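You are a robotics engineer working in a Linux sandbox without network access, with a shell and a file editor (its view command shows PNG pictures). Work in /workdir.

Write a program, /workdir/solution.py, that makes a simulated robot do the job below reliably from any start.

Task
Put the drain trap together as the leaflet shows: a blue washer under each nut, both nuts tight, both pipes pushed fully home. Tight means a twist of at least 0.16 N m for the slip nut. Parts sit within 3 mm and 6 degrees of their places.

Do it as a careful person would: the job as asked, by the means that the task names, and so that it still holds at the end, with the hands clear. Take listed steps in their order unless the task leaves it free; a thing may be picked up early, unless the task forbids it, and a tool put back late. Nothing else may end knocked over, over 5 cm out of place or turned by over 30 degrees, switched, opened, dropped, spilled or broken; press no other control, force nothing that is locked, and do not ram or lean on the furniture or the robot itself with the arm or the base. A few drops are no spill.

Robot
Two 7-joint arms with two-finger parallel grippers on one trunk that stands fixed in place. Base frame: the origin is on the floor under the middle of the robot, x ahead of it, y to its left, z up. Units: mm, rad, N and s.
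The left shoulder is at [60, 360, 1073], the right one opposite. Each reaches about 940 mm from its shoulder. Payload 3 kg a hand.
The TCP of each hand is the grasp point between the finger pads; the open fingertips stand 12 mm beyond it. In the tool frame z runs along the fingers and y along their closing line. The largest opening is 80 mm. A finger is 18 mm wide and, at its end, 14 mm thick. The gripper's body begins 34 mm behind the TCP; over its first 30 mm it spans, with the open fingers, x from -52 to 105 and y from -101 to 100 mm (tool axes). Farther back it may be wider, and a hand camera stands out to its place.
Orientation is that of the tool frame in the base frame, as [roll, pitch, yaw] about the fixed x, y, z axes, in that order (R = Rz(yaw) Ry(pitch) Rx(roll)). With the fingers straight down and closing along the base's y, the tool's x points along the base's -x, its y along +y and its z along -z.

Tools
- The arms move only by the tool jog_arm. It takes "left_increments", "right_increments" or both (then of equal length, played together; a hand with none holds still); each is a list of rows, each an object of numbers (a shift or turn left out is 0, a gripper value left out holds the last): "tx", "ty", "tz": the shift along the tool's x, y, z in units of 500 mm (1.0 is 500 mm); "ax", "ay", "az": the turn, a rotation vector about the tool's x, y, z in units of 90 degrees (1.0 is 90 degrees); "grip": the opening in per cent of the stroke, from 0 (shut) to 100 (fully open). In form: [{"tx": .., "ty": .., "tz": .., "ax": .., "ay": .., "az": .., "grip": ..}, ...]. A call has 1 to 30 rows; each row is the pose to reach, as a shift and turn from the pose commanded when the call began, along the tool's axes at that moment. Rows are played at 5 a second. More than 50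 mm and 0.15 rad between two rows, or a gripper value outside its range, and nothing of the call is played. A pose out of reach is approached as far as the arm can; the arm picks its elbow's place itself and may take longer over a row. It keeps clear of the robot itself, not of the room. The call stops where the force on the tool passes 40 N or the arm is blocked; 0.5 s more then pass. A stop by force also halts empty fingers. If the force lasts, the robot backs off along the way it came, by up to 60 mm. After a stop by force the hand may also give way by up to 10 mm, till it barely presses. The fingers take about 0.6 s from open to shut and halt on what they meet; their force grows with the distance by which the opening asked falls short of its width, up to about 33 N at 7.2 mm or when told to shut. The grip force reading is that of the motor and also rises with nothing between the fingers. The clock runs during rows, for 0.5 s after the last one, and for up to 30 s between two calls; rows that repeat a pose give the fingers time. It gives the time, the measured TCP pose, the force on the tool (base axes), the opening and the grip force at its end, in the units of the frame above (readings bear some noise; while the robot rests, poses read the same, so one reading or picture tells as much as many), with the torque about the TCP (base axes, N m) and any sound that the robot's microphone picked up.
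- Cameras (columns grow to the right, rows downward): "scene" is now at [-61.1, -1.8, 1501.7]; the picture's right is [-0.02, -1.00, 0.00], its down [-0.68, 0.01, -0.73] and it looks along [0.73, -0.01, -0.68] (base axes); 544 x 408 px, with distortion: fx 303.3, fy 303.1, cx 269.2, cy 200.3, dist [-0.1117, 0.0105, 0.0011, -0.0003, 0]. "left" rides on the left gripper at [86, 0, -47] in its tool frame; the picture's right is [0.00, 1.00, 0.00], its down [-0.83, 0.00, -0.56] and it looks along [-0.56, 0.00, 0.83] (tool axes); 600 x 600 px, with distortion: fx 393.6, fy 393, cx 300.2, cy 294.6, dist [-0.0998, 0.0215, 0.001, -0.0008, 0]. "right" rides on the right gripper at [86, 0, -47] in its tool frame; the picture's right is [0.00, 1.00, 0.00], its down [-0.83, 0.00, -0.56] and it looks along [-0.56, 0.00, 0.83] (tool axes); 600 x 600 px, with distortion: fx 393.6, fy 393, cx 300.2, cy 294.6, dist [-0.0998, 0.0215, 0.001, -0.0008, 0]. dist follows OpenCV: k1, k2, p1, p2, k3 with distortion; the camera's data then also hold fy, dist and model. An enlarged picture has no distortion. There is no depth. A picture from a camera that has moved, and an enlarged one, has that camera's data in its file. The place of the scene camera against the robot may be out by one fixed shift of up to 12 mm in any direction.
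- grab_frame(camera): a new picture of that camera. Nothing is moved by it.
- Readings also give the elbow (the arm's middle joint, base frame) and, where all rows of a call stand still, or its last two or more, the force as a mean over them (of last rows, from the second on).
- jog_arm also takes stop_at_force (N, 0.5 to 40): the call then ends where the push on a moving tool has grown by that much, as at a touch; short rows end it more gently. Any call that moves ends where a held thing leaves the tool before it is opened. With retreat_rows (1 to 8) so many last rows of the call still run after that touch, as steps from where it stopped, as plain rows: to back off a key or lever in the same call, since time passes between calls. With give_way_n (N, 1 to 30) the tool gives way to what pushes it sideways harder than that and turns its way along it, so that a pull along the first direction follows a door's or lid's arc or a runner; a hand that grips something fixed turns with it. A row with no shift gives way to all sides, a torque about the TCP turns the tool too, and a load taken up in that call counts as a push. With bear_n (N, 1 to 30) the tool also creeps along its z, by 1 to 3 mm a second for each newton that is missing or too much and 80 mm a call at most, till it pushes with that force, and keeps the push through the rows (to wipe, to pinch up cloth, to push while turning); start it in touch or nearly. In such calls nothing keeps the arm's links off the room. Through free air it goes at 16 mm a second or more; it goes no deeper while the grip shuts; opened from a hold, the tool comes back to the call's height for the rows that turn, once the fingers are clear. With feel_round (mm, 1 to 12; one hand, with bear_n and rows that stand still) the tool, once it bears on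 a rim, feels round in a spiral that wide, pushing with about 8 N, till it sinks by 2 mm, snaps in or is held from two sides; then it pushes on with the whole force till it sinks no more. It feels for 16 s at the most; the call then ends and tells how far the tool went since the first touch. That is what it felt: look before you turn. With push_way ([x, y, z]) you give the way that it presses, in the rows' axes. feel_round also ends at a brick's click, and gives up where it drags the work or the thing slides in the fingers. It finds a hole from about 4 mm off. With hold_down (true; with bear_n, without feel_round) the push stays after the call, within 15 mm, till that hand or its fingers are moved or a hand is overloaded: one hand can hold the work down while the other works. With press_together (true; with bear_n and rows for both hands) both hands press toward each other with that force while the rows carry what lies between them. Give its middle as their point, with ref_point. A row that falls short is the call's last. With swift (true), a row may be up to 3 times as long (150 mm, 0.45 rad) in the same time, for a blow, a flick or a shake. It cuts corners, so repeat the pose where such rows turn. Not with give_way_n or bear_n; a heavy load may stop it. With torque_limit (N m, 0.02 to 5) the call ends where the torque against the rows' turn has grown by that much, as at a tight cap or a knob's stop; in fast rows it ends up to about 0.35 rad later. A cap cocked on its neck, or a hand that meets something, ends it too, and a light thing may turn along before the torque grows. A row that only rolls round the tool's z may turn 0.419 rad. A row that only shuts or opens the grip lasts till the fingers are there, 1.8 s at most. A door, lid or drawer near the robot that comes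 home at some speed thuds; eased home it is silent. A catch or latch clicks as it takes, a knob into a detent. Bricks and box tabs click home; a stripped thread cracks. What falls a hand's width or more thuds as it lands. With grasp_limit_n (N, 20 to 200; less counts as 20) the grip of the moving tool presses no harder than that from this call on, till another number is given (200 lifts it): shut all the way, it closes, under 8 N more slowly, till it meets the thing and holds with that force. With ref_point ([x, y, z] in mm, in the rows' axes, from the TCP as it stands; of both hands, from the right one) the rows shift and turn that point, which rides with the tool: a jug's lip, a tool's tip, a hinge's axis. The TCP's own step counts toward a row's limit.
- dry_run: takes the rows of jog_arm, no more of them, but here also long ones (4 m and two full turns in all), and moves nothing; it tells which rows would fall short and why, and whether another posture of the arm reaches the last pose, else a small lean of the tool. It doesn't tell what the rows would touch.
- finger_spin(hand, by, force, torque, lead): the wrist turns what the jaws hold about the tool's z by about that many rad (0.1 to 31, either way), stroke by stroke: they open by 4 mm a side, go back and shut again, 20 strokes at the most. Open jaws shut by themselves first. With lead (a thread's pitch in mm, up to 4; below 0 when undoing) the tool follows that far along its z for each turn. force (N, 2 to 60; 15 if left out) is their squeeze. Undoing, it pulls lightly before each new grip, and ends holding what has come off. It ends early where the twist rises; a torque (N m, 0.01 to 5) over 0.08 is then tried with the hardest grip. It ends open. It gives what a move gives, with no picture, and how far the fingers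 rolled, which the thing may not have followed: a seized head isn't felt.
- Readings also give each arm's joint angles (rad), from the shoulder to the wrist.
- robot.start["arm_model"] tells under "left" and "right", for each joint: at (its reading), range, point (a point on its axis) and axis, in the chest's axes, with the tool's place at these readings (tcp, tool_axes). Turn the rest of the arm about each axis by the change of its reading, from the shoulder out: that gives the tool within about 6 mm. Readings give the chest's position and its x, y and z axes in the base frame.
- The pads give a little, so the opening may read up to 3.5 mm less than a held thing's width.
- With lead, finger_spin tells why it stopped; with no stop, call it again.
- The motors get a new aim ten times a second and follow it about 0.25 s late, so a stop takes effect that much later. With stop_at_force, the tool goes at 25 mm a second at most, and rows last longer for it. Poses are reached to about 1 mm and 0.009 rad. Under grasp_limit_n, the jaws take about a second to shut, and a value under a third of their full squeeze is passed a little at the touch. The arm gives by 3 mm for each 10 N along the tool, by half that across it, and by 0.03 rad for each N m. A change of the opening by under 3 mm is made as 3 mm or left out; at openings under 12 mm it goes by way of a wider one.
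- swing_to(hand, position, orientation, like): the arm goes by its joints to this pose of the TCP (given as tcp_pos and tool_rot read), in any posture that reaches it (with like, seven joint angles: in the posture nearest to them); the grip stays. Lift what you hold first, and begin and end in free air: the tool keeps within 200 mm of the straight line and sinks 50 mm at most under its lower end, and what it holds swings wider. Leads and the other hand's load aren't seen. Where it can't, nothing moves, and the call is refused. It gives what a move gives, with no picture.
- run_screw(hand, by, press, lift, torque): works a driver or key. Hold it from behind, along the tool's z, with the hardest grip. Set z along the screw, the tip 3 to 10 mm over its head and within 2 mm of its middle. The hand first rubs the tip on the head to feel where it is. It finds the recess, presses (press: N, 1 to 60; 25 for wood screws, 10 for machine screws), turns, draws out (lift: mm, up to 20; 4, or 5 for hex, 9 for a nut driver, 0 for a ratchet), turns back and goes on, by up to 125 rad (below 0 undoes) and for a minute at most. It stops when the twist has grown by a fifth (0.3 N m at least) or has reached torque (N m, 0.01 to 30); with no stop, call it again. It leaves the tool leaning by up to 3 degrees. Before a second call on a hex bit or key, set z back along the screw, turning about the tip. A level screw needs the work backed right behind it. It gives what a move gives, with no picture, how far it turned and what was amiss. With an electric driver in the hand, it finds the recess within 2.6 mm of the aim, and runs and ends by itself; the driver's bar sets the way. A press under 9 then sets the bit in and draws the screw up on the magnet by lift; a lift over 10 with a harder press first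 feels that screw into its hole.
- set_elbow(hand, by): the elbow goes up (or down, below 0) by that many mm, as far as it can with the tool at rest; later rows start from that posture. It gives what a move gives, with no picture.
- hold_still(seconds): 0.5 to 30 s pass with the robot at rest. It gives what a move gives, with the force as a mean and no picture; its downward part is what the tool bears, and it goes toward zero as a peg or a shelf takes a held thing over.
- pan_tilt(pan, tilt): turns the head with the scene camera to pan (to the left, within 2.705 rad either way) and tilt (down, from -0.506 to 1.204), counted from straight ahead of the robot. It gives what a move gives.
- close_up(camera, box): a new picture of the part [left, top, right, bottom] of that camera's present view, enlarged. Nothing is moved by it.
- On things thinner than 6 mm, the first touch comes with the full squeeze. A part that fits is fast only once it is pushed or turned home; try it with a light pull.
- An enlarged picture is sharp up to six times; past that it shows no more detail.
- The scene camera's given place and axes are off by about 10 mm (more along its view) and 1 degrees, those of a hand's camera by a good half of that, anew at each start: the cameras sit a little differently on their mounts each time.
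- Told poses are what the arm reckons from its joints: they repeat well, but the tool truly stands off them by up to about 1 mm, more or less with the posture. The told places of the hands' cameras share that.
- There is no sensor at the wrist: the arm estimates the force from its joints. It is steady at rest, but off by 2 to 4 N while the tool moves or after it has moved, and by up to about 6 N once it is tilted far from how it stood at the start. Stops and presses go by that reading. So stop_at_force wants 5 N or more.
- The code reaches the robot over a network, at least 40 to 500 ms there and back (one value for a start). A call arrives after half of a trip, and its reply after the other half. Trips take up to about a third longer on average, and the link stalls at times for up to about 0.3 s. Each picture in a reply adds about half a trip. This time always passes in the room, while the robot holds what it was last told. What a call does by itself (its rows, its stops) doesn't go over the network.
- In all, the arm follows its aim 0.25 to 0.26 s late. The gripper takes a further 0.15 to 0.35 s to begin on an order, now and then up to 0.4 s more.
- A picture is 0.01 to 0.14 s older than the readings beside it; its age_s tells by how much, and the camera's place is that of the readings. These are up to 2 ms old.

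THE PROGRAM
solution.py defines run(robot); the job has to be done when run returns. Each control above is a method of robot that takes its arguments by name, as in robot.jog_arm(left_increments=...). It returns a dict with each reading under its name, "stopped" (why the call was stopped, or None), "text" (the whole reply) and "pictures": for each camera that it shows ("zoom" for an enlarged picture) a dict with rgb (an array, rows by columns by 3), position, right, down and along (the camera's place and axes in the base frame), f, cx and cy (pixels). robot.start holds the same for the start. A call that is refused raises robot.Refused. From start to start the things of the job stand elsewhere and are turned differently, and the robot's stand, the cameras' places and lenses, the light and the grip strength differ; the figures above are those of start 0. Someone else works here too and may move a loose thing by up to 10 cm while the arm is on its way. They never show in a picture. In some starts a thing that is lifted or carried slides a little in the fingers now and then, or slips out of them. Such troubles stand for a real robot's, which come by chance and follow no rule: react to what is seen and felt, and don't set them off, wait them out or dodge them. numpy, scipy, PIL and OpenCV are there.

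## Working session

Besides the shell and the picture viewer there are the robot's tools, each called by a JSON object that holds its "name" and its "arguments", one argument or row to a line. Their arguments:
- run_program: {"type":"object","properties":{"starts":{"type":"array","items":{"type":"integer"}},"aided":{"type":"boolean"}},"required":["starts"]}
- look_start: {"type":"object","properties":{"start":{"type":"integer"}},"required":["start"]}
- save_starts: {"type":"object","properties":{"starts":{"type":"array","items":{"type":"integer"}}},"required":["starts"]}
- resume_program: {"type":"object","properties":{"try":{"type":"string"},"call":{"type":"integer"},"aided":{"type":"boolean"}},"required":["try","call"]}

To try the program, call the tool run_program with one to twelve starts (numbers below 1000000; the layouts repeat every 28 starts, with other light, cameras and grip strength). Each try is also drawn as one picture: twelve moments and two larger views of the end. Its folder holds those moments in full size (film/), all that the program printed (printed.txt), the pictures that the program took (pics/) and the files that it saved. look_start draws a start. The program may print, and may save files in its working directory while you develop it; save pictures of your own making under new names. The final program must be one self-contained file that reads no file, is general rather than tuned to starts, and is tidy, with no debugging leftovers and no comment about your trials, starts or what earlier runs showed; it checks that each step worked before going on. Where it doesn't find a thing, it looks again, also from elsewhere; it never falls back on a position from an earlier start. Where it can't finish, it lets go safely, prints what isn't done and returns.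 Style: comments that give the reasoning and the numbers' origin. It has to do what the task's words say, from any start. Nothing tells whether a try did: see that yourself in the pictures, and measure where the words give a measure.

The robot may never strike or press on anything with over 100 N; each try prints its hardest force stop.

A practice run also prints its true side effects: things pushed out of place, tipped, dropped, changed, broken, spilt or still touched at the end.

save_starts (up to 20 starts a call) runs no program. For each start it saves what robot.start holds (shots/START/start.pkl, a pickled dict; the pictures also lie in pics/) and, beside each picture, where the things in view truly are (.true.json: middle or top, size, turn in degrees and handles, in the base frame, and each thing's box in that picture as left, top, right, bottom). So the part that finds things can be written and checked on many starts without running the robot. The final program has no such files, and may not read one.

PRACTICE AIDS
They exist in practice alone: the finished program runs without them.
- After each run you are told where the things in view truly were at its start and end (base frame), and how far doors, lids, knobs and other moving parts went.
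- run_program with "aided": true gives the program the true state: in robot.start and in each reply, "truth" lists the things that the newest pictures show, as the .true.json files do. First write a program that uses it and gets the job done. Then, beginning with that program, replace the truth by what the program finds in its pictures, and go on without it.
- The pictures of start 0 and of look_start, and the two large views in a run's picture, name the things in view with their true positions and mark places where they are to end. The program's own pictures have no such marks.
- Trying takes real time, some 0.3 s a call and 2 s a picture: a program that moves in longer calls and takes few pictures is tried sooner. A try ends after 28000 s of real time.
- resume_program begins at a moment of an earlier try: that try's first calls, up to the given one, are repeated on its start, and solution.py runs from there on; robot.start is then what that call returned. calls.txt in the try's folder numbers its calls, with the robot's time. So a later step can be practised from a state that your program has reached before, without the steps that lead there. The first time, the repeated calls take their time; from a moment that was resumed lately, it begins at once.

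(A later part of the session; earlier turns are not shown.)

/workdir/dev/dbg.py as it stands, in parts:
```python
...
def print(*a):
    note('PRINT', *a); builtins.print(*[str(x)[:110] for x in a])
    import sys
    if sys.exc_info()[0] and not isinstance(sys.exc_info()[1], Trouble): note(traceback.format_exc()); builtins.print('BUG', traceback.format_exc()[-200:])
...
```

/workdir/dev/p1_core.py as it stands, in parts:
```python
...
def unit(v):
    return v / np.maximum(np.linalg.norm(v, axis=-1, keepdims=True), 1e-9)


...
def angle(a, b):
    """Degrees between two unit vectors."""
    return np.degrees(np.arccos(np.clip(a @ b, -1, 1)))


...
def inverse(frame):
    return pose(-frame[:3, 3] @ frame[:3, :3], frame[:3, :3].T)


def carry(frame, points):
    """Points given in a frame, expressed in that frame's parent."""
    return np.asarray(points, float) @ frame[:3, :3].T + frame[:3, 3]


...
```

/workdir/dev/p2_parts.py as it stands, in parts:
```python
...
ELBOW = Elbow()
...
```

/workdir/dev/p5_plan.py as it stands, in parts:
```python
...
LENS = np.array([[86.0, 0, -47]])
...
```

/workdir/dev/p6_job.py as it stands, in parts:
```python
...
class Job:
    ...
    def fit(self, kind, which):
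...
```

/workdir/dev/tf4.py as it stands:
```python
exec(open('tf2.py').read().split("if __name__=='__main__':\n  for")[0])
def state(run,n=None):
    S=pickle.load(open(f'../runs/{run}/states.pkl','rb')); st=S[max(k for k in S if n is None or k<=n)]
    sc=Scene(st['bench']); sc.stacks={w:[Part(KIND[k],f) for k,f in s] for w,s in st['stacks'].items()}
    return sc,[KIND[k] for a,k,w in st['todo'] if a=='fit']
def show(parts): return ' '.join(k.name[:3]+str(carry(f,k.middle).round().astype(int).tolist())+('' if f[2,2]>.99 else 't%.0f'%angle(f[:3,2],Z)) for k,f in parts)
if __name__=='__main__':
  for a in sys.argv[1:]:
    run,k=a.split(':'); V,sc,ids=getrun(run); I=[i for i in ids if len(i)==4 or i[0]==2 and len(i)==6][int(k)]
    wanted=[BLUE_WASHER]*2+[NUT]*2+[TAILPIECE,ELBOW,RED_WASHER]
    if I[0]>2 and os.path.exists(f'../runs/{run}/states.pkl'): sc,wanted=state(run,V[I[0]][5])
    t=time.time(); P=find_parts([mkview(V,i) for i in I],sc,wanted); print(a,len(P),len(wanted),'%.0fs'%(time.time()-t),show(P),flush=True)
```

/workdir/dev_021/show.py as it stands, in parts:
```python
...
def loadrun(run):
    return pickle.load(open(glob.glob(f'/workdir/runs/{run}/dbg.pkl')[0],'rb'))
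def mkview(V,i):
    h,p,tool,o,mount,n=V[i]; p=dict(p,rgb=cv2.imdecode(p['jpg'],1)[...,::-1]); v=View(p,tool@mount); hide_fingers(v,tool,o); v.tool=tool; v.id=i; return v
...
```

```bash
cd /workdir/dev && cat lg.sh show.py ed.py; grep -n "DROP\|PRINT\|STOP\|STEP" ../runs/026_start49/log.txt | grep -v "tighten\|torque_limit" | cut -c1-260 | head -70
```

```text
#!/bin/sh
# lg.sh run from to : compact log
awk "/$2/,/$3/" /workdir/runs/$1/log.txt | sed -e 's/ T \[[^]]*\]//' -e 's/_attempt2\///; s/attempt\///' -e "s/{'stop_at_force': \([0-9.]*\)}/s\1/" -e 's/stopped in row //' -e 's/  */ /g' | cut -c1-${4:-170}
# show.py run cols size items... ; item = fit index, or vN for a whole view
import sys
for f in('p1_core','p2_parts','util'): exec(open('/workdir/dev/'+f+'.py').read())
def loadrun(run):
    return pickle.load(open(glob.glob(f'/workdir/runs/{run}/dbg.pkl')[0],'rb'))
def mkview(V,i):
    h,p,tool,o,mount,n=V[i]; p=dict(p,rgb=cv2.imdecode(p['jpg'],1)[...,::-1]); v=View(p,tool@mount); hide_fingers(v,tool,o); v.tool=tool; v.id=i; return v
if __name__=='__main__':
    V,F=loadrun(sys.argv[1]); size=int(sys.argv[3]); ims=[]
    for it in sys.argv[4:]:
        if '_start' in it: V,F=loadrun(it); continue
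        if it[0]=='v': im=overlay(mkview(V,int(it[1:])),[],size,crop=False); txt=it
        else:
            vi,fr,e,sh,what=F[int(it)]; im=overlay(mkview(V,vi),[(fr,lambda eye:e.astype(float))],size,1.4); txt=f'{it} {what[-22:]} {sh:.2f}'
        cv2.putText(im,txt,(4,14),0,.45,(0,255,255),1); ims.append(im)
    sheet(ims,int(sys.argv[2]))
def sub(f,old,new):
    s=open(f).read(); assert s.count(old)==1,(f,old,s.count(old)); open(f,'w').write(s.replace(old,new))
def cut(f,a,b,new):
    s=open(f).read(); i=s.index(a); j=s.index(b,i) if b else len(s); open(f,'w').write(s[:i]+new+s[j:])
29:STEP 12 fit blue washer low real 355
56:  31 88.7 fit/insert/lower/feel r {'stop_at_force': 7.0} [792.6, -30.3, 888.6] y30.3 t4.2 F [0.3, 0.3, 0.5] T [-0.12, -0.03, -0.07] E [347.1, -232.0, 1160.9] o 44.6 43.7 STOP stopped in row 6 (right hand): the force on the tool changed by as much as was ask
64:STEP 34 fit blue washer high real 435
92:  53 128.5 fit/insert/lower/feel l {'stop_at_force': 7.0} [792.7, 61.5, 918.6] y-20.2 t4.7 F [0.1, 0.4, 0.9] T [0.15, 0.13, 0.03] E [345.1, 260.1, 1196.1] o 44.6 44.0 STOP stopped in row 5 (left hand): the force on the tool changed by as much as was asked; 
102:STEP 56 fit slip nut low real 484
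114:DROP slip nut 10 10
119:PRINT (let fall on purpose: slip nut)
170:  108 340.6 fit/take/pick/grip r  [738.3, -107.7, 772.6] y17.7 t19.9 F [1.2, -0.7, 2.5] T [-0.03, 0.2, -0.01] E [348.0, -296.0, 1212.0] o 58.9 44.0 STOP stopped in row 1 (right hand): the force on the tool passed its limit at 40 N (the readings are from af
175:  112 357.8 hand_over/_xtravel/travel/move r  [640.9, -5.7, 1032.3] y84.0 t90.1 F [0.2, -0.1, 1.8] T [0.0, -0.09, -0.27] E [329.0, -537.8, 1022.0] o 45.5 0.1 STOP stopped in row 23 (right hand): the held thing left the tool; the commanded pose is now the m
177:PRINT the right hand did not get through: stopped in row 23 (right hand): the held thing left the tool; the commanded pose is now the measured one
235:  157 495.3 fit/insert/lower/feel r {'stop_at_force': 7.0} [792.9, -31.2, 888.6] y40.5 t9.7 F [0.7, -0.9, 0.6] T [0.09, 0.12, -0.05] E [332.1, -219.1, 1185.9] o 58.7 44.2 STOP stopped in row 10 (right hand): the force on the tool changed by as much as was 
348:STEP 212 fit slip nut high real 1542
408:  252 751.3 fit/insert/lower/feel l {'stop_at_force': 7.0} [792.2, 59.7, 919.5] y-19.5 t20.4 F [0.0, 0.2, 1.4] T [0.19, 0.28, -0.06] E [343.1, 317.9, 1229.9] o 58.5 44.7 STOP stopped in row 10 (left hand): the force on the tool changed by as much as was as
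486:STEP 287 fit tailpiece high real 1861
513:  305 904.0 fit/insert/lower/feel l {'stop_at_force': 11.0} [792.0, 61.0, 964.2] y-19.8 t20.2 F [0.3, 0.5, 1.3] T [-0.05, 0.21, 0.18] E [324.0, 300.1, 1254.9] o 36.9 44.0 STOP stopped in row 26 (left hand): the force on the tool changed by as much as was a
521:STEP 308 fit outlet elbow low real 1915
536:DROP outlet elbow 10 10
543:PRINT (let fall on purpose: outlet elbow)
581:PRINT the second hand did not close on the outlet elbow
594:PRINT the right hand fell short of its aim
601:PRINT the right hand fell short of its aim
606:PRINT the right hand fell short of its aim
611:PRINT the right hand fell short of its aim
616:PRINT the right hand fell short of its aim
617:PRINT Giving up: 7 attempts failed
623:PRINT The hands may not be clear: the right hand fell short of its aim
624:PRINT Not done: fit the outlet elbow at the low mouth
625:PRINT Not done: fit the red washer at the high mouth
626:PRINT Not done: align the outlet elbow at the low mouth
```

```bash
cd /workdir/dev && f(){ sed -n "$1p" ../runs/026_start49/log.txt | sed -e 's/ T \[[^]]*\]//' -e 's/_attempt2\///; s/attempt\///' -e 's/  */ /g' | cut -c1-200; }; f 150,176; echo ....; f 555,602
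```

```text
 TRUE outlet elbow [726.0, -132.0, 823.0] yaw -149.0 tilt 31 [743.0, 904.0]
 94 284.1 fit/fetch/rake/feel r {'stop_at_force': 7.0} [688.6, -149.7, 836.3] y30.5 t44.7 F [0.0, 0.3, 0.8] E [337.9, -360.2, 1245.0] o 36.5 44.3 
 TRUE outlet elbow [726.0, -132.0, 811.0] yaw -149.0 tilt 30 [731.0, 891.0]
 95 287.1 fit/fetch/rake/feel r {'stop_at_force': 11.0} [640.8, -149.4, 837.6] y30.5 t44.7 F [-0.3, 0.0, 0.2] E [305.0, -303.0, 1280.9] o 36.5 44.1 ['right hand out of reach, approached as far as the 
 TRUE outlet elbow [678.0, -132.0, 813.0] yaw -149.0 tilt 30 [733.0, 893.0]
 TRUE slip nut [740.0, -107.0, 768.0] yaw -52.0 tilt 180 [758.0, 777.0]
 96 289.1 fit/fetch/rake/move r [640.5, -149.6, 868.0] y30.4 t44.7 F [0.1, -0.2, 0.5] E [287.0, -308.1, 1302.2] o 36.5 44.0 
 TRUE outlet elbow [678.0, -132.0, 843.0] yaw -149.0 tilt 30 [763.0, 923.0]
 fit 32 view 33 outlet_elbow [ 733.75 -105.25 810.98] d [0.14 0.01 0.1 ] axis [-27.11 -9.5 ] yaw -148.7 share 0.92
 fit 33 view 33 slip_nut [ 740.29 -107.26 777.47] d [-0.61 -0.55 -0.45] axis [0. 0.] yaw -72.3 share 0.71
 98 309.3 put_back/_xtravel/travel/move r [813.4, -211.1, 904.5] y89.8 t18.2 F [0.7, 0.8, -0.6] E [361.9, -406.0, 1187.1] o 36.5 44.1 
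 99 314.0 fit/fetch/put_back/feel r {'stop_at_force': 7.0} [813.1, -210.6, 855.1] y89.8 t18.1 F [-0.2, -2.2, 4.0] E [369.9, -404.0, 1165.1] o 36.5 44.3 
 100 316.1 fetch/put_back/release/grip r [812.9, -210.6, 855.1] y89.8 t18.1 F [0.9, 0.3, 0.2] E [370.0, -403.9, 1166.0] o 69.5 0.1 
 101 318.0 put_back/release/rise/move r [812.8, -209.8, 903.3] y89.8 t18.1 F [0.5, 0.3, -0.7] E [362.0, -403.9, 1188.1] o 69.5 0.1 
 103 333.7 pick/_xtravel/travel/move r [738.9, -107.6, 822.2] y17.7 t19.9 F [1.0, -0.3, 0.0] E [333.9, -305.9, 1242.0] o 75.4 0.0 
 fit 34 view 34 slip_nut [ 739.84 -107.34 777.12] d [-0.44 -0.08 -0.35] axis [0.76 0.29] yaw -72.3 share 0.89
 fit 35 view 34 slip_nut [ 740.42 -107.06 759.64] d [0.32 0.18 2.02] axis [-2.51 -1.19] yaw -72.3 share 0.45
 105 336.4 fit/take/pick/move r [739.0, -107.6, 792.0] y17.7 t19.9 F [1.8, -0.9, 1.0] E [343.0, -300.0, 1224.0] o 75.4 0.0 
 fit 36 view 35 slip_nut [ 739.68 -107.39 776.88] d [-0.29 -0.1 -0.24] axis [0.41 0.09] yaw -72.3 share 0.87
 107 339.2 fit/take/pick/feel r {'stop_at_force': 7.0} [738.4, -107.0, 772.4] y17.7 t19.9 F [0.8, -0.8, 3.3] E [348.9, -295.9, 1212.0] o 75.4 0.2 
 108 340.6 fit/take/pick/grip r [738.3, -107.7, 772.6] y17.7 t19.9 F [1.2, -0.7, 2.5] E [348.0, -296.0, 1212.0] o 58.9 44.0 STOP stopped in row 1 (right hand): the force on the tool passed its limit a
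 109 342.5 pick/lift/rise/move r [738.2, -107.5, 822.5] y17.7 t19.9 F [0.1, -0.5, 0.3] E [333.1, -303.9, 1243.0] o 58.9 43.9 ['stops so far: 1, the hardest at 40 N']
 TRUE slip nut [739.0, -107.0, 818.0] yaw -52.0 tilt 180 [808.0, 828.0]
 TRUE slip nut [740.0, -107.0, 818.0] yaw -52.0 tilt 180 [808.0, 828.0]
 fit 37 view 36 slip_nut [ 739.83 -106.72 826.79] d [0.17 0.46 0.01] axis [-0.31 0.5 ] yaw -72.3 share 0.93
 112 357.8 hand_over/_xtravel/travel/move r [640.9, -5.7, 1032.3] y84.0 t90.1 F [0.2, -0.1, 1.8] E [329.0, -537.8, 1022.0] o 45.5 0.1 STOP stopped in row 23 (right hand): the held thing left the tool;
 TRUE slip nut [651.0, 25.0, 768.0] yaw -14.0 tilt 180 [758.0, 777.0]
....
 fit 96 view 82 outlet_elbow [ 748.92 -171.84 785.98] d [-2.75 -3.76 -1.19] axis [-33.09 -45.63] yaw -35.0 share 0.45
 335 991.4 fit/take/pick/move r [740.0, -180.4, 807.3] y53.1 t10.4 F [0.6, -0.3, 0.3] E [329.2, -238.9, 1213.0] o 53.6 0.2 ['stops so far: 1, the hardest at 40 N']
 fit 97 view 83 outlet_elbow [ 774.53 -300.88 761.7 ] d [-0. -0.19 1.2 ] axis [-46.66 32.99] yaw 54.0 share 0.76
 337 994.2 fit/take/pick/feel r {'stop_at_force': 7.0} [741.9, -181.3, 787.0] y52.4 t11.1 F [0.8, -0.1, -1.0] E [331.9, -231.8, 1199.9] o 53.6 0.0 ['stops so far: 1, the hardest at 40 N']
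 338 995.7 fit/take/pick/grip r [741.9, -181.4, 787.0] y52.4 t11.1 F [0.9, -0.1, -1.1] E [331.9, -231.8, 1199.9] o 36.2 43.6 ['stops so far: 1, the hardest at 40 N']
 339 997.7 pick/lift/rise/move r [738.1, -178.1, 836.9] y52.4 t11.1 F [2.3, 0.5, -0.5] E [318.1, -236.0, 1229.1] o 36.2 43.7 ['stops so far: 1, the hardest at 40 N']
 TRUE outlet elbow [718.0, -223.0, 864.0] yaw 54.0 tilt 162 [793.0, 934.0]
 TRUE outlet elbow [718.0, -223.0, 863.0] yaw 54.0 tilt 162 [793.0, 934.0]
 fit 98 view 84 outlet_elbow [ 770.91 -296.06 802.32] d [ 0.17 1.52 -9.28] axis [-46.77 31.74] yaw 53.9 share 0.56
 fit 99 view 84 outlet_elbow [ 774.85 -282.59 857.06] d [ 4.11 14.99 45.46] axis [-41.64 39.13] yaw 48.8 share 0.63
 341 1004.9 <genexpr>/hand_over/park/move l [460.7, 430.7, 1113.9] y-0.1 t0.3 F [0.5, -0.8, -0.2] E [5.1, 301.1, 1388.9] o 79.9 0.1 ['stops so far: 1, the hardest at 40 N']
 343 1013.4 hand_over/_xtravel/travel/move r [641.9, -63.4, 1009.9] y180.3 t48.1 F [-0.4, -0.5, 0.4] E [265.9, -341.1, 1325.3] o 36.0 43.4 ['stops so far: 1, the hardest at 40 N']
 TRUE outlet elbow [697.0, -60.0, 1017.0] yaw -155.0 tilt 136 [939.0, 1095.0]
 344 1016.2 hand_over/_xtravel/travel/move r [618.2, -37.0, 1028.1] y210.5 t62.3 F [-0.7, 0.3, 0.7] E [297.0, -457.1, 1276.0] o 36.0 44.2 ['stops so far: 1, the hardest at 40 N']
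 TRUE outlet elbow [665.0, -25.0, 1056.0] yaw -137.0 tilt 138 [1000.0, 1113.0]
 346 1018.9 hand_over/_xtravel/travel/move r [618.1, -36.2, 1027.8] y210.5 t62.3 F [-1.1, 0.2, 0.5] E [298.9, -461.0, 1271.0] o 36.0 43.7 ['stops so far: 1, the hardest at 40 N']
 TRUE outlet elbow [665.0, -24.0, 1056.0] yaw -137.0 tilt 138 [1000.0, 1113.0]
 347 1023.4 take/<genexpr>/hand_over/move l [670.3, 175.1, 1148.1] y18.5 t62.4 F [-0.5, 0.2, 1.9] E [255.2, 390.9, 1333.0] o 53.8 0.1 ['stops so far: 1, the hardest at 40 N']
 fit 100 view 85 outlet_elbow [ 631.19 66.12 1101.09] d [ 1.58 -4.32 5.27] axis [ 25.68 -26.47] yaw -136.6 share 0.64
 fit 101 view 85 outlet_elbow [ 620.65 78.08 1083.43] d [ -8.96 7.64 -12.39] axis [ 31.98 -33.84] yaw -137.1 share 0.65
 fit 102 view 85 outlet_elbow [ 627.23 70.42 1095.8 ] d [-2.38 -0.01 -0.02] axis [ 27.98 -28.9 ] yaw -136.4 share 0.66
 349 1029.1 take/<genexpr>/hand_over/move l [645.3, 99.5, 1105.9] y21.7 t62.7 F [-1.4, -1.5, 1.7] E [248.0, 372.0, 1340.0] o 53.8 0.0 ['stops so far: 1, the hardest at 40 N']
 350 1032.1 take/<genexpr>/hand_over/feel l {'stop_at_force': 11.0} [635.2, 65.5, 1087.1] y21.7 t62.6 F [-1.6, -1.5, 2.1] E [249.8, 361.8, 1339.1] o 53.8 0.1 ['stops so far: 1, the hardest at 40 N']
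 351 1033.8 take/<genexpr>/hand_over/grip l [635.2, 65.6, 1087.1] y21.7 t62.6 F [-1.5, -1.5, 2.1] E [249.8, 361.8, 1339.1] o 23.9 0.1 ['stops so far: 1, the hardest at 40 N']
 352 1035.4 take/<genexpr>/hand_over/grip l [635.2, 65.6, 1087.1] y21.7 t62.6 F [-1.5, -1.6, 2.1] E [249.8, 361.8, 1339.1] o 53.8 0.1 ['stops so far: 1, the hardest at 40 N']
 353 1038.1 take/<genexpr>/hand_over/move l [666.9, 177.2, 1147.3] y21.7 t62.6 F [-1.2, -2.0, 3.2] E [249.0, 391.9, 1337.0] o 53.8 0.2 ['stops so far: 1, the hardest at 40 N']
PRINT the second hand did not close on the outlet elbow
 354 1039.6 let_go/lift/rise/move r [633.9, -51.8, 1040.5] y210.5 t62.3 F [-0.7, -0.2, 0.7] E [304.9, -481.1, 1252.0] o 36.0 44.6 ['stops so far: 1, the hardest at 40 N']
 TRUE outlet elbow [681.0, -40.0, 1069.0] yaw -137.0 tilt 138 [1012.0, 1126.0]
 355 1044.2 travel/make_room/park/move l [459.6, 429.7, 1112.5] y0.0 t0.4 F [0.8, -0.8, 0.7] E [4.8, 300.1, 1389.0] o 79.9 0.1 ['stops so far: 1, the hardest at 40 N']
 TRUE outlet elbow [680.0, -40.0, 1069.0] yaw -137.0 tilt 138 [1012.0, 1126.0]
 356 1045.8 put_back/_xtravel/travel/move/tuck_in r {'hand': 'right', 'by': 300} [634.2, -51.9, 1040.6] y210.6 t61.9 F [-1.3, 1.0, -0.6] E [295.1, -453.1, 1280.0] o 36.0 44.3 ['right hand out of reach
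 TRUE outlet elbow [681.0, -40.0, 1069.0] yaw -137.0 tilt 139 [1012.0, 1126.0]
 357 1052.6 put_back/_xtravel/travel/move r [639.6, -10.5, 946.8] y57.3 t37.8 F [0.3, 0.1, -1.3] E [341.0, -281.1, 1220.0] o 36.0 43.8 ['stops so far: 1, the hardest at 40 N']
 TRUE outlet elbow [629.0, -65.0, 955.0] yaw 45.0 tilt 122 [895.0, 1016.0]
 358 1056.8 put_back/_xtravel/travel/move r [630.9, -2.4, 831.5] y0.1 t40.1 F [1.1, 0.4, -2.0] E [353.0, -216.0, 1052.1] o 36.0 44.5 ['right hand out of reach, approached as far as the arm can: row 16
 TRUE outlet elbow [601.0, -14.0, 877.0] yaw 0.0 tilt 155 [802.0, 952.0]
 359 1057.9 put_back/_xtravel/travel/move r [631.2, -2.4, 831.8] y0.1 t40.1 F [1.3, 0.3, -1.7] E [353.0, -216.0, 1052.1] o 36.0 43.9 ['right hand out of reach, approached as far as the arm can: row 1 
 TRUE outlet elbow [601.0, -14.0, 877.0] yaw 0.0 tilt 156 [802.0, 952.0]
PRINT the right hand fell short of its aim
 360 1059.8 let_go/lift/rise/move r [627.5, -5.0, 882.0] y0.1 t40.1 F [2.0, -0.3, -2.1] E [356.0, -231.2, 1122.2] o 36.0 43.9 ['stops so far: 1, the hardest at 40 N']
 TRUE outlet elbow [597.0, -17.0, 927.0] yaw 0.0 tilt 156 [852.0, 1002.0]
 361 1062.7 put_back/_xtravel/travel/move r [631.0, -3.2, 832.1] y0.1 t40.1 F [1.0, -0.3, -1.4] E [356.0, -222.0, 1074.1] o 36.0 44.1 ['right hand out of reach, approached as far as the arm can: row 9
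 TRUE outlet elbow [601.0, -15.0, 877.0] yaw 0.0 tilt 156 [802.0, 952.0]
 362 1063.8 put_back/_xtravel/travel/move r [632.5, -2.4, 832.5] y0.1 t39.9 F [1.0, -0.4, -1.1] E [354.0, -218.1, 1058.0] o 36.0 44.3 ['right hand out of reach, approached as far as the arm can: row 1
 TRUE outlet elbow [602.0, -15.0, 878.0] yaw 0.0 tilt 156 [803.0, 953.0]
PRINT the right hand fell short of its aim
 363 1065.7 let_go/lift/rise/move r [628.6, -4.7, 882.5] y0.1 t40.1 F [0.8, -1.1, -2.1] E [355.9, -230.1, 1118.1] o 36.0 44.5 ['stops so far: 1, the hardest at 40 N']
```

```bash
cd /workdir/dev && cat tdrop.py | head -80; cat tl.py | head -60; cat util.py | head -50
```

```text
exec(open('tsim.py').read().split("if __name__=='__main__':\n    for")[0])
def dropped(s,kind,which,seed,flip=True):
    rng=np.random.default_rng(seed)
    def ch(J):
        sc=J.scene
        if hasattr(J,'done'):
            if ('fit',kind,which) not in J.todo: raise Trouble('')
            return
        J.done=1
        while J.todo[0]!=('fit',kind,which):
            a,k,w=J.todo.pop(0)
            if a=='fit': p=[p for p in sc.loose if p.kind is k][0]; sc.loose.remove(p); p.frame=sc.seat(k,w); sc.stacks[w].append(p)
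        ps=[p for p in sc.loose if p.kind is kind]; p=ps[0]; sc.loose=[q for q in sc.loose if q.kind is not kind and q.kind is not RED_WASHER]
        while 1:
            yr=(-250,-60) if kind is ELBOW else (40,250) if kind is TAILPIECE else (-220,220)
            at=np.r_[rng.uniform(-170,60),rng.uniform(*yr),0]; yaw=rng.uniform(0,360)
            A=about(Z,yaw)@about(X,rng.choice([90,-90]) if kind in PIPES.values() else rng.choice([180,180,180,90]) if flip else 0)
            f=pose(carry(sc.bench,at)-A@kind.middle,A); f=shifted(f,Z*(758.1-carry(f,kind.skin)[:,2].min()+(1.4 if kind is ELBOW else .65 if abs(f[2,2])<.5 else 0)))
            sk=carry(f,kind.skin)
            if sc.distance(sk).min()>0 and sc.over_floor(sk).min()>0: break
        p.frame=f; sc.loose.append(p); LOG.append(f'{kind.name[:4]} seed {seed} {at[:2].round()} y{yaw:.0f} t{angle(f[:3,2],Z):.0f}:')
        for a in J.arms: J.park(a)
    rehearse(s,ch)
K={'e':(ELBOW,'low'),'t':(TAILPIECE,'high'),'n':(NUT,'low'),'N':(NUT,'high'),'r':(RED_WASHER,'high'),'b':(BLUE_WASHER,'high')}
for c in sys.argv[1]:
    for seed in eval(sys.argv[2]): dropped([20,3,4,5][seed%4],*K[c],seed,len(sys.argv)<4)
# replay look_at_load on saved views, with the hold put out on purpose
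exec(open('tf4.py').read().split("if __name__=='__main__':\n  for a")[0]); exec(open('p6_job.py').read())
class A:
    def __init__(s,v,o): s.v=v; s.tool=v.tool; s.opening=o
    def look(s): return s.v
def look(V,sc,vi,kind,frame):
    J=Job.__new__(Job); J.scene=sc; J.load=Load(Part(kind,frame),A(mkview(V,vi),V[vi][3]),None)
    try: J.look_at_load(); return J.load.part.frame
    except Trouble: return None
if sys.argv[1]=='37':
    V,F=loadrun('024_start37'); sc,_=state('024_start37'); t=time.time(); f=look(V,sc,44,TAILPIECE,shifted(F[59][1],49.2*Z)); print(carry(f,TAILPIECE.middle),angle(f[:3,2],Z),time.time()-t)
rng=np.random.default_rng(0)
for run in sys.argv[2:]:
    V,F=loadrun(run); seen=set(); out=[]
    for vi,fr,e,sh,what in F:
        k=KIND.get(what.replace('_',' '))
        if k is None or k is MOUTH or abs(V[vi][3]-k.width+1.5)>2.5 or vi in seen: continue
        seen.add(vi)
        if len(seen)%2: continue
        sc,_=state(run,V[vi][5]); tool=V[vi][2]
        wrong=turned(shifted(fr,tool[:3,:3]@(rng.uniform(-1,1,3)*[8,0,14])),about(tool[:3,1],rng.uniform(-30,30)),tool[:3,3])
        t=time.time(); f=look(V,sc,vi,k,wrong)
        out.append('%s:%s(%.0fs)'%(what[0],'None' if f is None else '%.1f/%.1f'%(gap(f,fr)[0],angle(f[:3,2],fr[:3,2])),time.time()-t))
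    print(run,' '.join(out),flush=True)
import json,pickle,glob,os
np.set_printoptions(precision=2,suppress=True,linewidth=200)
_a=np.arcsin(0.562)
TOLD=pose([85.75,0,-47.5],np.array([[0,1,0],[-np.cos(_a),0,-np.sin(_a)],[-np.sin(_a),0,np.cos(_a)]]).T)
def load(f):
    p=json.load(open(f[:-4]+'.json')); p['rgb']=cv2.imread(f)[...,::-1].copy(); return p
def overlay(view,items,size=480,pad=1.25,crop=True):
    pts=[]
    for frame,model in items:
        e=model(carry(inverse(frame),view.eye)); at,n=drawn(view,frame,e); off,good=snap(view,at,n,e[:,3],1.5)
        pts.append(np.c_[at,good&(abs(off)<.8),view.shows(at)])
    pts=np.concatenate(pts) if pts else np.zeros((0,4)); H=view.rgb.shape[0]
    if crop:
        q=pts[:,:2].clip(0,H); c=(q.min(0)+q.max(0))/2; w=max(20,(q.max(0)-q.min(0)).max()*pad)
    else: c=np.array([H/2,H/2]); w=H
    s=size/w; M=np.array([[-s,0,size/2+s*c[0]],[0,-s,size/2+s*c[1]]])
    im=cv2.warpAffine(view.rgb[...,::-1].clip(0,255).astype('u1'),M,(size,size),flags=cv2.INTER_CUBIC)
    for u,v,g,sh in pts:
        if not sh: continue
        x,y=M@[u,v,1]; cv2.circle(im,(int(round(x)),int(round(y))),1,(0,255,0) if g else (255,0,255),-1)
    return im
def sheet(ims,cols,f='/workdir/pics/m.png'):
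    ims=list(ims)
    while len(ims)%cols: ims.append(0*ims[0])
    cv2.imwrite(f,np.vstack([np.hstack(ims[i:i+cols]) for i in range(0,len(ims),cols)]))
```

```bash
cd /workdir/dev && cat tsim.py; cat tf4.py
```

```text
# kinematic rehearsal of the planner: no pictures, no physics
exec(open('tplan.py').read().split("if __name__")[0]); exec(open('p6_job.py').read())
import builtins
LOG=[]
def _play(self,rows,**k):
    v=np.array([rows[-1][key] for key in ROW_KEYS]); J=self.job
    for r in rows:
        u=np.array([r[key] for key in ROW_KEYS]); t=self.aim@pose(500*u[:3],rotation(np.pi/2*u[3:]))
        h=min(J.scene.distance(carry(t,HAND)).min(),J.scene.over_floor(carry(t,HAND)).min())
        if h<1: LOG.append('HIT %.0f %s'%(h,t[:3,3])); break
        if self.slack(t)<-1: LOG.append('FAR %s'%t[:3,3]); break
    self.aim=self.aim@pose(500*v[:3],rotation(np.pi/2*v[3:]))
    self.readings[self.hand+'_tcp_pos']=self.aim[:3,3]; self.readings[self.hand+'_tool_rot']=Rotation.from_matrix(self.aim[:3,:3]).as_euler('xyz')
    if 'grip' in rows[-1]: self.readings[self.hand+'_opening']=rows[-1]['grip']*.8
Arm.tuck_in=lambda s:None; Arm.play=_play; Arm.can_follow=lambda *a:True
class V:
    def project(s,p): return p
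    def shows(s,p): return np.ones(len(p))
Arm.look=lambda s:V()
def _feel(self,tool,force,step=3):
    import traceback
    who=traceback.extract_stack()[-2].name; L=self.job.load
    if who=='lower': tool=shifted(tool,Z*(18+7*(L.kind is NUT)+1.5*(L.kind is BLUE_WASHER)))
    if who=='rake' and force==PUSH:
        d=(tool-self.aim)[:3,3]; LOG.append('rake %s'%d.round()); self.job.ring.frame=shifted(self.job.ring.frame,d-3*unit(d))
    self.move(tool); return who=='lower'
Arm.feel=_feel
Load.held=True
def _lal(self):
    L=self.load; L.part.frame=L.arm.tool@inverse(L.hold); L.arm.readings[L.arm.hand+'_opening']=L.kind.width-1; return V()
Job.look_at_load=_lal; Job.measure=Job.look_at_mouth=Job.look_at_elbow=lambda *a:True; Job.survey=lambda *a:None
def search(view,model,frames,*a): return frames[len(frames)//2]
_rake=Job.rake
def _rk(self,ring,which): self.ring=ring; return _rake(self,ring,which)
Job.rake=_rk
def _tight(self,kind,which):
    if not strokes(self.scene,self.arms,which): raise Trouble('no strokes')
    self.scene.stacks[which][-1].frame=self.scene.seat(kind,which)
Job.tighten=_tight
_L=Load.__init__
def _li(self,part,arm,home): _L(self,part,arm,home); LOG.append(f'{part.kind.name[0]}{arm.hand[0]}y{arm.yaw(arm.tool):.0f}t{angle(arm.tool[:3,2],-Z):.0f}/{angle(self.hold[:3,2],-Z):.0f}')
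Load.__init__=_li
def rehearse(s,change=None):
    sc,arms=true_scene(s); t0=time.time(); J=Job(arms[0].robot); J.scene=sc; LOG.clear(); J.robot.Refused=KeyError
    for a in J.arms: a.job=J
    try:
        while J.todo:
            if change: change(J)
            a,k,w=st=J.todo[0]
            try: getattr(J,a)(k,w); J.todo.remove(st)
            except Askew as e:
                LOG.append('ASKEW'); J.failures[st]+=1
                if J.failures[st]>2: raise
    except Trouble as e: LOG.append('FAIL '+str(e) if str(e) else '')
    print(s,' '.join(LOG),'%.0fs'%(time.time()-t0),flush=True)
if __name__=='__main__':
    for s in map(int,sys.argv[1:]): rehearse(s)
exec(open('tf2.py').read().split("if __name__=='__main__':\n  for")[0])
def state(run,n=None):
    S=pickle.load(open(f'../runs/{run}/states.pkl','rb')); st=S[max(k for k in S if n is None or k<=n)]
    sc=Scene(st['bench']); sc.stacks={w:[Part(KIND[k],f) for k,f in s] for w,s in st['stacks'].items()}
    return sc,[KIND[k] for a,k,w in st['todo'] if a=='fit']
def show(parts): return ' '.join(k.name[:3]+str(carry(f,k.middle).round().astype(int).tolist())+('' if f[2,2]>.99 else 't%.0f'%angle(f[:3,2],Z)) for k,f in parts)
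if __name__=='__main__':
  for a in sys.argv[1:]:
    run,k=a.split(':'); V,sc,ids=getrun(run); I=[i for i in ids if len(i)==4 or i[0]==2 and len(i)==6][int(k)]
    wanted=[BLUE_WASHER]*2+[NUT]*2+[TAILPIECE,ELBOW,RED_WASHER]
    if I[0]>2 and os.path.exists(f'../runs/{run}/states.pkl'): sc,wanted=state(run,V[I[0]][5])
    t=time.time(); P=find_parts([mkview(V,i) for i in I],sc,wanted); print(a,len(P),len(wanted),'%.0fs'%(time.time()-t),show(P),flush=True)
```

```bash
cd /workdir/dev && cat > th.py <<'E'
# for each in-hand look at the elbow in runs: visibility of the ends and share / swapped share
import sys
exec(open('tl.py').read().split("if sys.argv[1]=='37'")[0])
SIGHT=np.array([-0.56,0,0.83])
for run in sys.argv[1:]:
    V,F=loadrun(run); last={}
    for i,(vi,fr,e,sh,what) in enumerate(F):
        if what=='outlet_elbow' and abs(V[vi][3]-36.5)<2.5: last[vi]=(i,fr,sh)
    out=[]
    for vi,(i,fr,sh) in last.items():
        tool=V[vi][2]; rel=inverse(tool)@fr; v=mkview(V,vi)
        ends=[angle(unit(carry(rel,p)-LENS[0]),SIGHT) for p in (0*Z,ELBOW.outlet)]
        cone=(unit(carry(rel,ELBOW.skin)-LENS)@SIGHT>0.8).mean()
        f2=fr@ELBOW.swap; s2=fit([v],ELBOW.edges,f2,[2,2,2,4,4,4],pivot=(inverse(f2)@tool)[:3,3])[1]
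        s1=fit([v],ELBOW.edges,fr,[2,2,2,4,4,4],pivot=(inverse(fr)@tool)[:3,3])[1]
        out.append('v%d %.0f/%.0f c%.2f %.2f|%.2f'%(vi,*ends,cone,s1,s2))
    print(run,'; '.join(out),flush=True)
E
OMP_NUM_THREADS=1 python3 th.py $(cd ../runs; ls -d 026_*)
```

```text
026_start33 v60 5/17 c1.00 0.93|0.73; v67 36/50 c0.61 1.00|1.00; v68 36/50 c0.61 1.00|1.00; v69 27/31 c0.97 0.74|0.81; v70 27/31 c0.97 0.97|0.79; v71 0/22 c0.97 0.98|0.98; v72 0/22 c0.97 0.97|0.91; v73 0/22 c0.97 0.95|0.99; v74 4/22 c0.97 0.94|0.94; v75 8/14 c0.94 0.99|0.64
026_start37 v51 0/17 c1.00 0.95|0.68; v58 21/47 c0.44 1.00|0.76; v59 21/47 c0.44 1.00|0.70; v60 2/23 c0.97 0.98|0.99; v61 2/23 c0.97 0.97|0.92; v62 2/23 c0.97 0.96|1.00; v63 2/23 c0.97 0.94|1.00
026_start46 v51 5/17 c1.00 0.92|0.68
026_start48 v53 3/16 c1.00 0.88|0.71; v62 0/18 c1.00 0.80|0.97; v63 0/17 c1.00 0.74|0.95; v64 0/17 c1.00 0.77|0.98; v65 0/17 c1.00 0.74|0.96; v66 2/16 c1.00 0.68|0.94; v67 2/16 c0.97 0.69|0.92; v68 6/14 c0.94 0.70|1.00; v69 8/12 c0.94 0.69|0.62; v70 10/11 c0.94 0.67|0.97
026_start49 v31 0/17 c1.00 0.88|0.67; v32 0/17 c1.00 0.90|0.64; v33 0/17 c1.00 0.91|0.73; v77 0/14 c1.00 0.91|0.65; v84 61/32 c0.50 0.72|0.72; v85 46/32 c0.69 0.66|0.65
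026_start50 v51 0/17 c1.00 0.94|0.67; v58 47/21 c0.44 0.96|0.66; v59 48/21 c0.44 0.94|0.74; v60 8/17 c0.94 0.77|0.30; v61 8/17 c0.94 0.94|0.32; v62 2/22 c0.97 0.94|1.00; v63 1/22 c0.97 0.95|0.91; v64 1/22 c0.97 0.95|0.99; v65 0/22 c0.97 0.93|0.98
026_start51 v51 0/17 c1.00 0.98|0.73; v58 70/0 c0.55 0.34|0.34; v65 33/60 c0.56 0.98|0.98; v66 33/60 c0.56 0.97|0.95; v67 0/22 c0.97 0.68|0.93; v68 0/22 c0.97 0.71|0.94; v69 0/22 c0.97 0.71|0.83; v70 0/22 c0.97 0.70|1.00
026_start52 v51 5/18 c0.98 0.96|0.72
026_start54 v65 0/17 c1.00 0.94|0.61; v72 0/17 c1.00 0.90|0.60; v73 0/17 c1.00 0.94|0.59; v74 0/17 c1.00 0.94|0.62; v75 0/17 c1.00 0.94|0.65
026_start55 v60 5/18 c1.00 0.91|0.74; v61 5/18 c1.00 0.89|0.66; v62 5/17 c1.00 0.93|0.67
026_start56 v63 0/17 c1.00 0.95|0.69; v70 55/36 c0.58 0.97|0.97; v71 53/36 c0.58 0.95|0.95; v72 31/61 c0.61 0.98|0.99; v73 31/61 c0.61 0.94|0.99; v74 4/23 c0.97 0.80|0.70; v75 0/22 c0.97 0.70|0.86; v76 0/22 c0.97 0.72|0.93; v77 0/22 c0.97 0.69|0.94
026_start60 v64 5/17 c1.00 0.95|0.70; v71 33/54 c0.62 1.00|1.00; v72 33/54 c0.62 0.94|0.96; v73 5/22 c0.97 0.91|0.88; v74 5/22 c0.97 0.94|0.89; v75 5/22 c0.97 0.94|0.99; v76 5/22 c0.97 0.90|0.97
```

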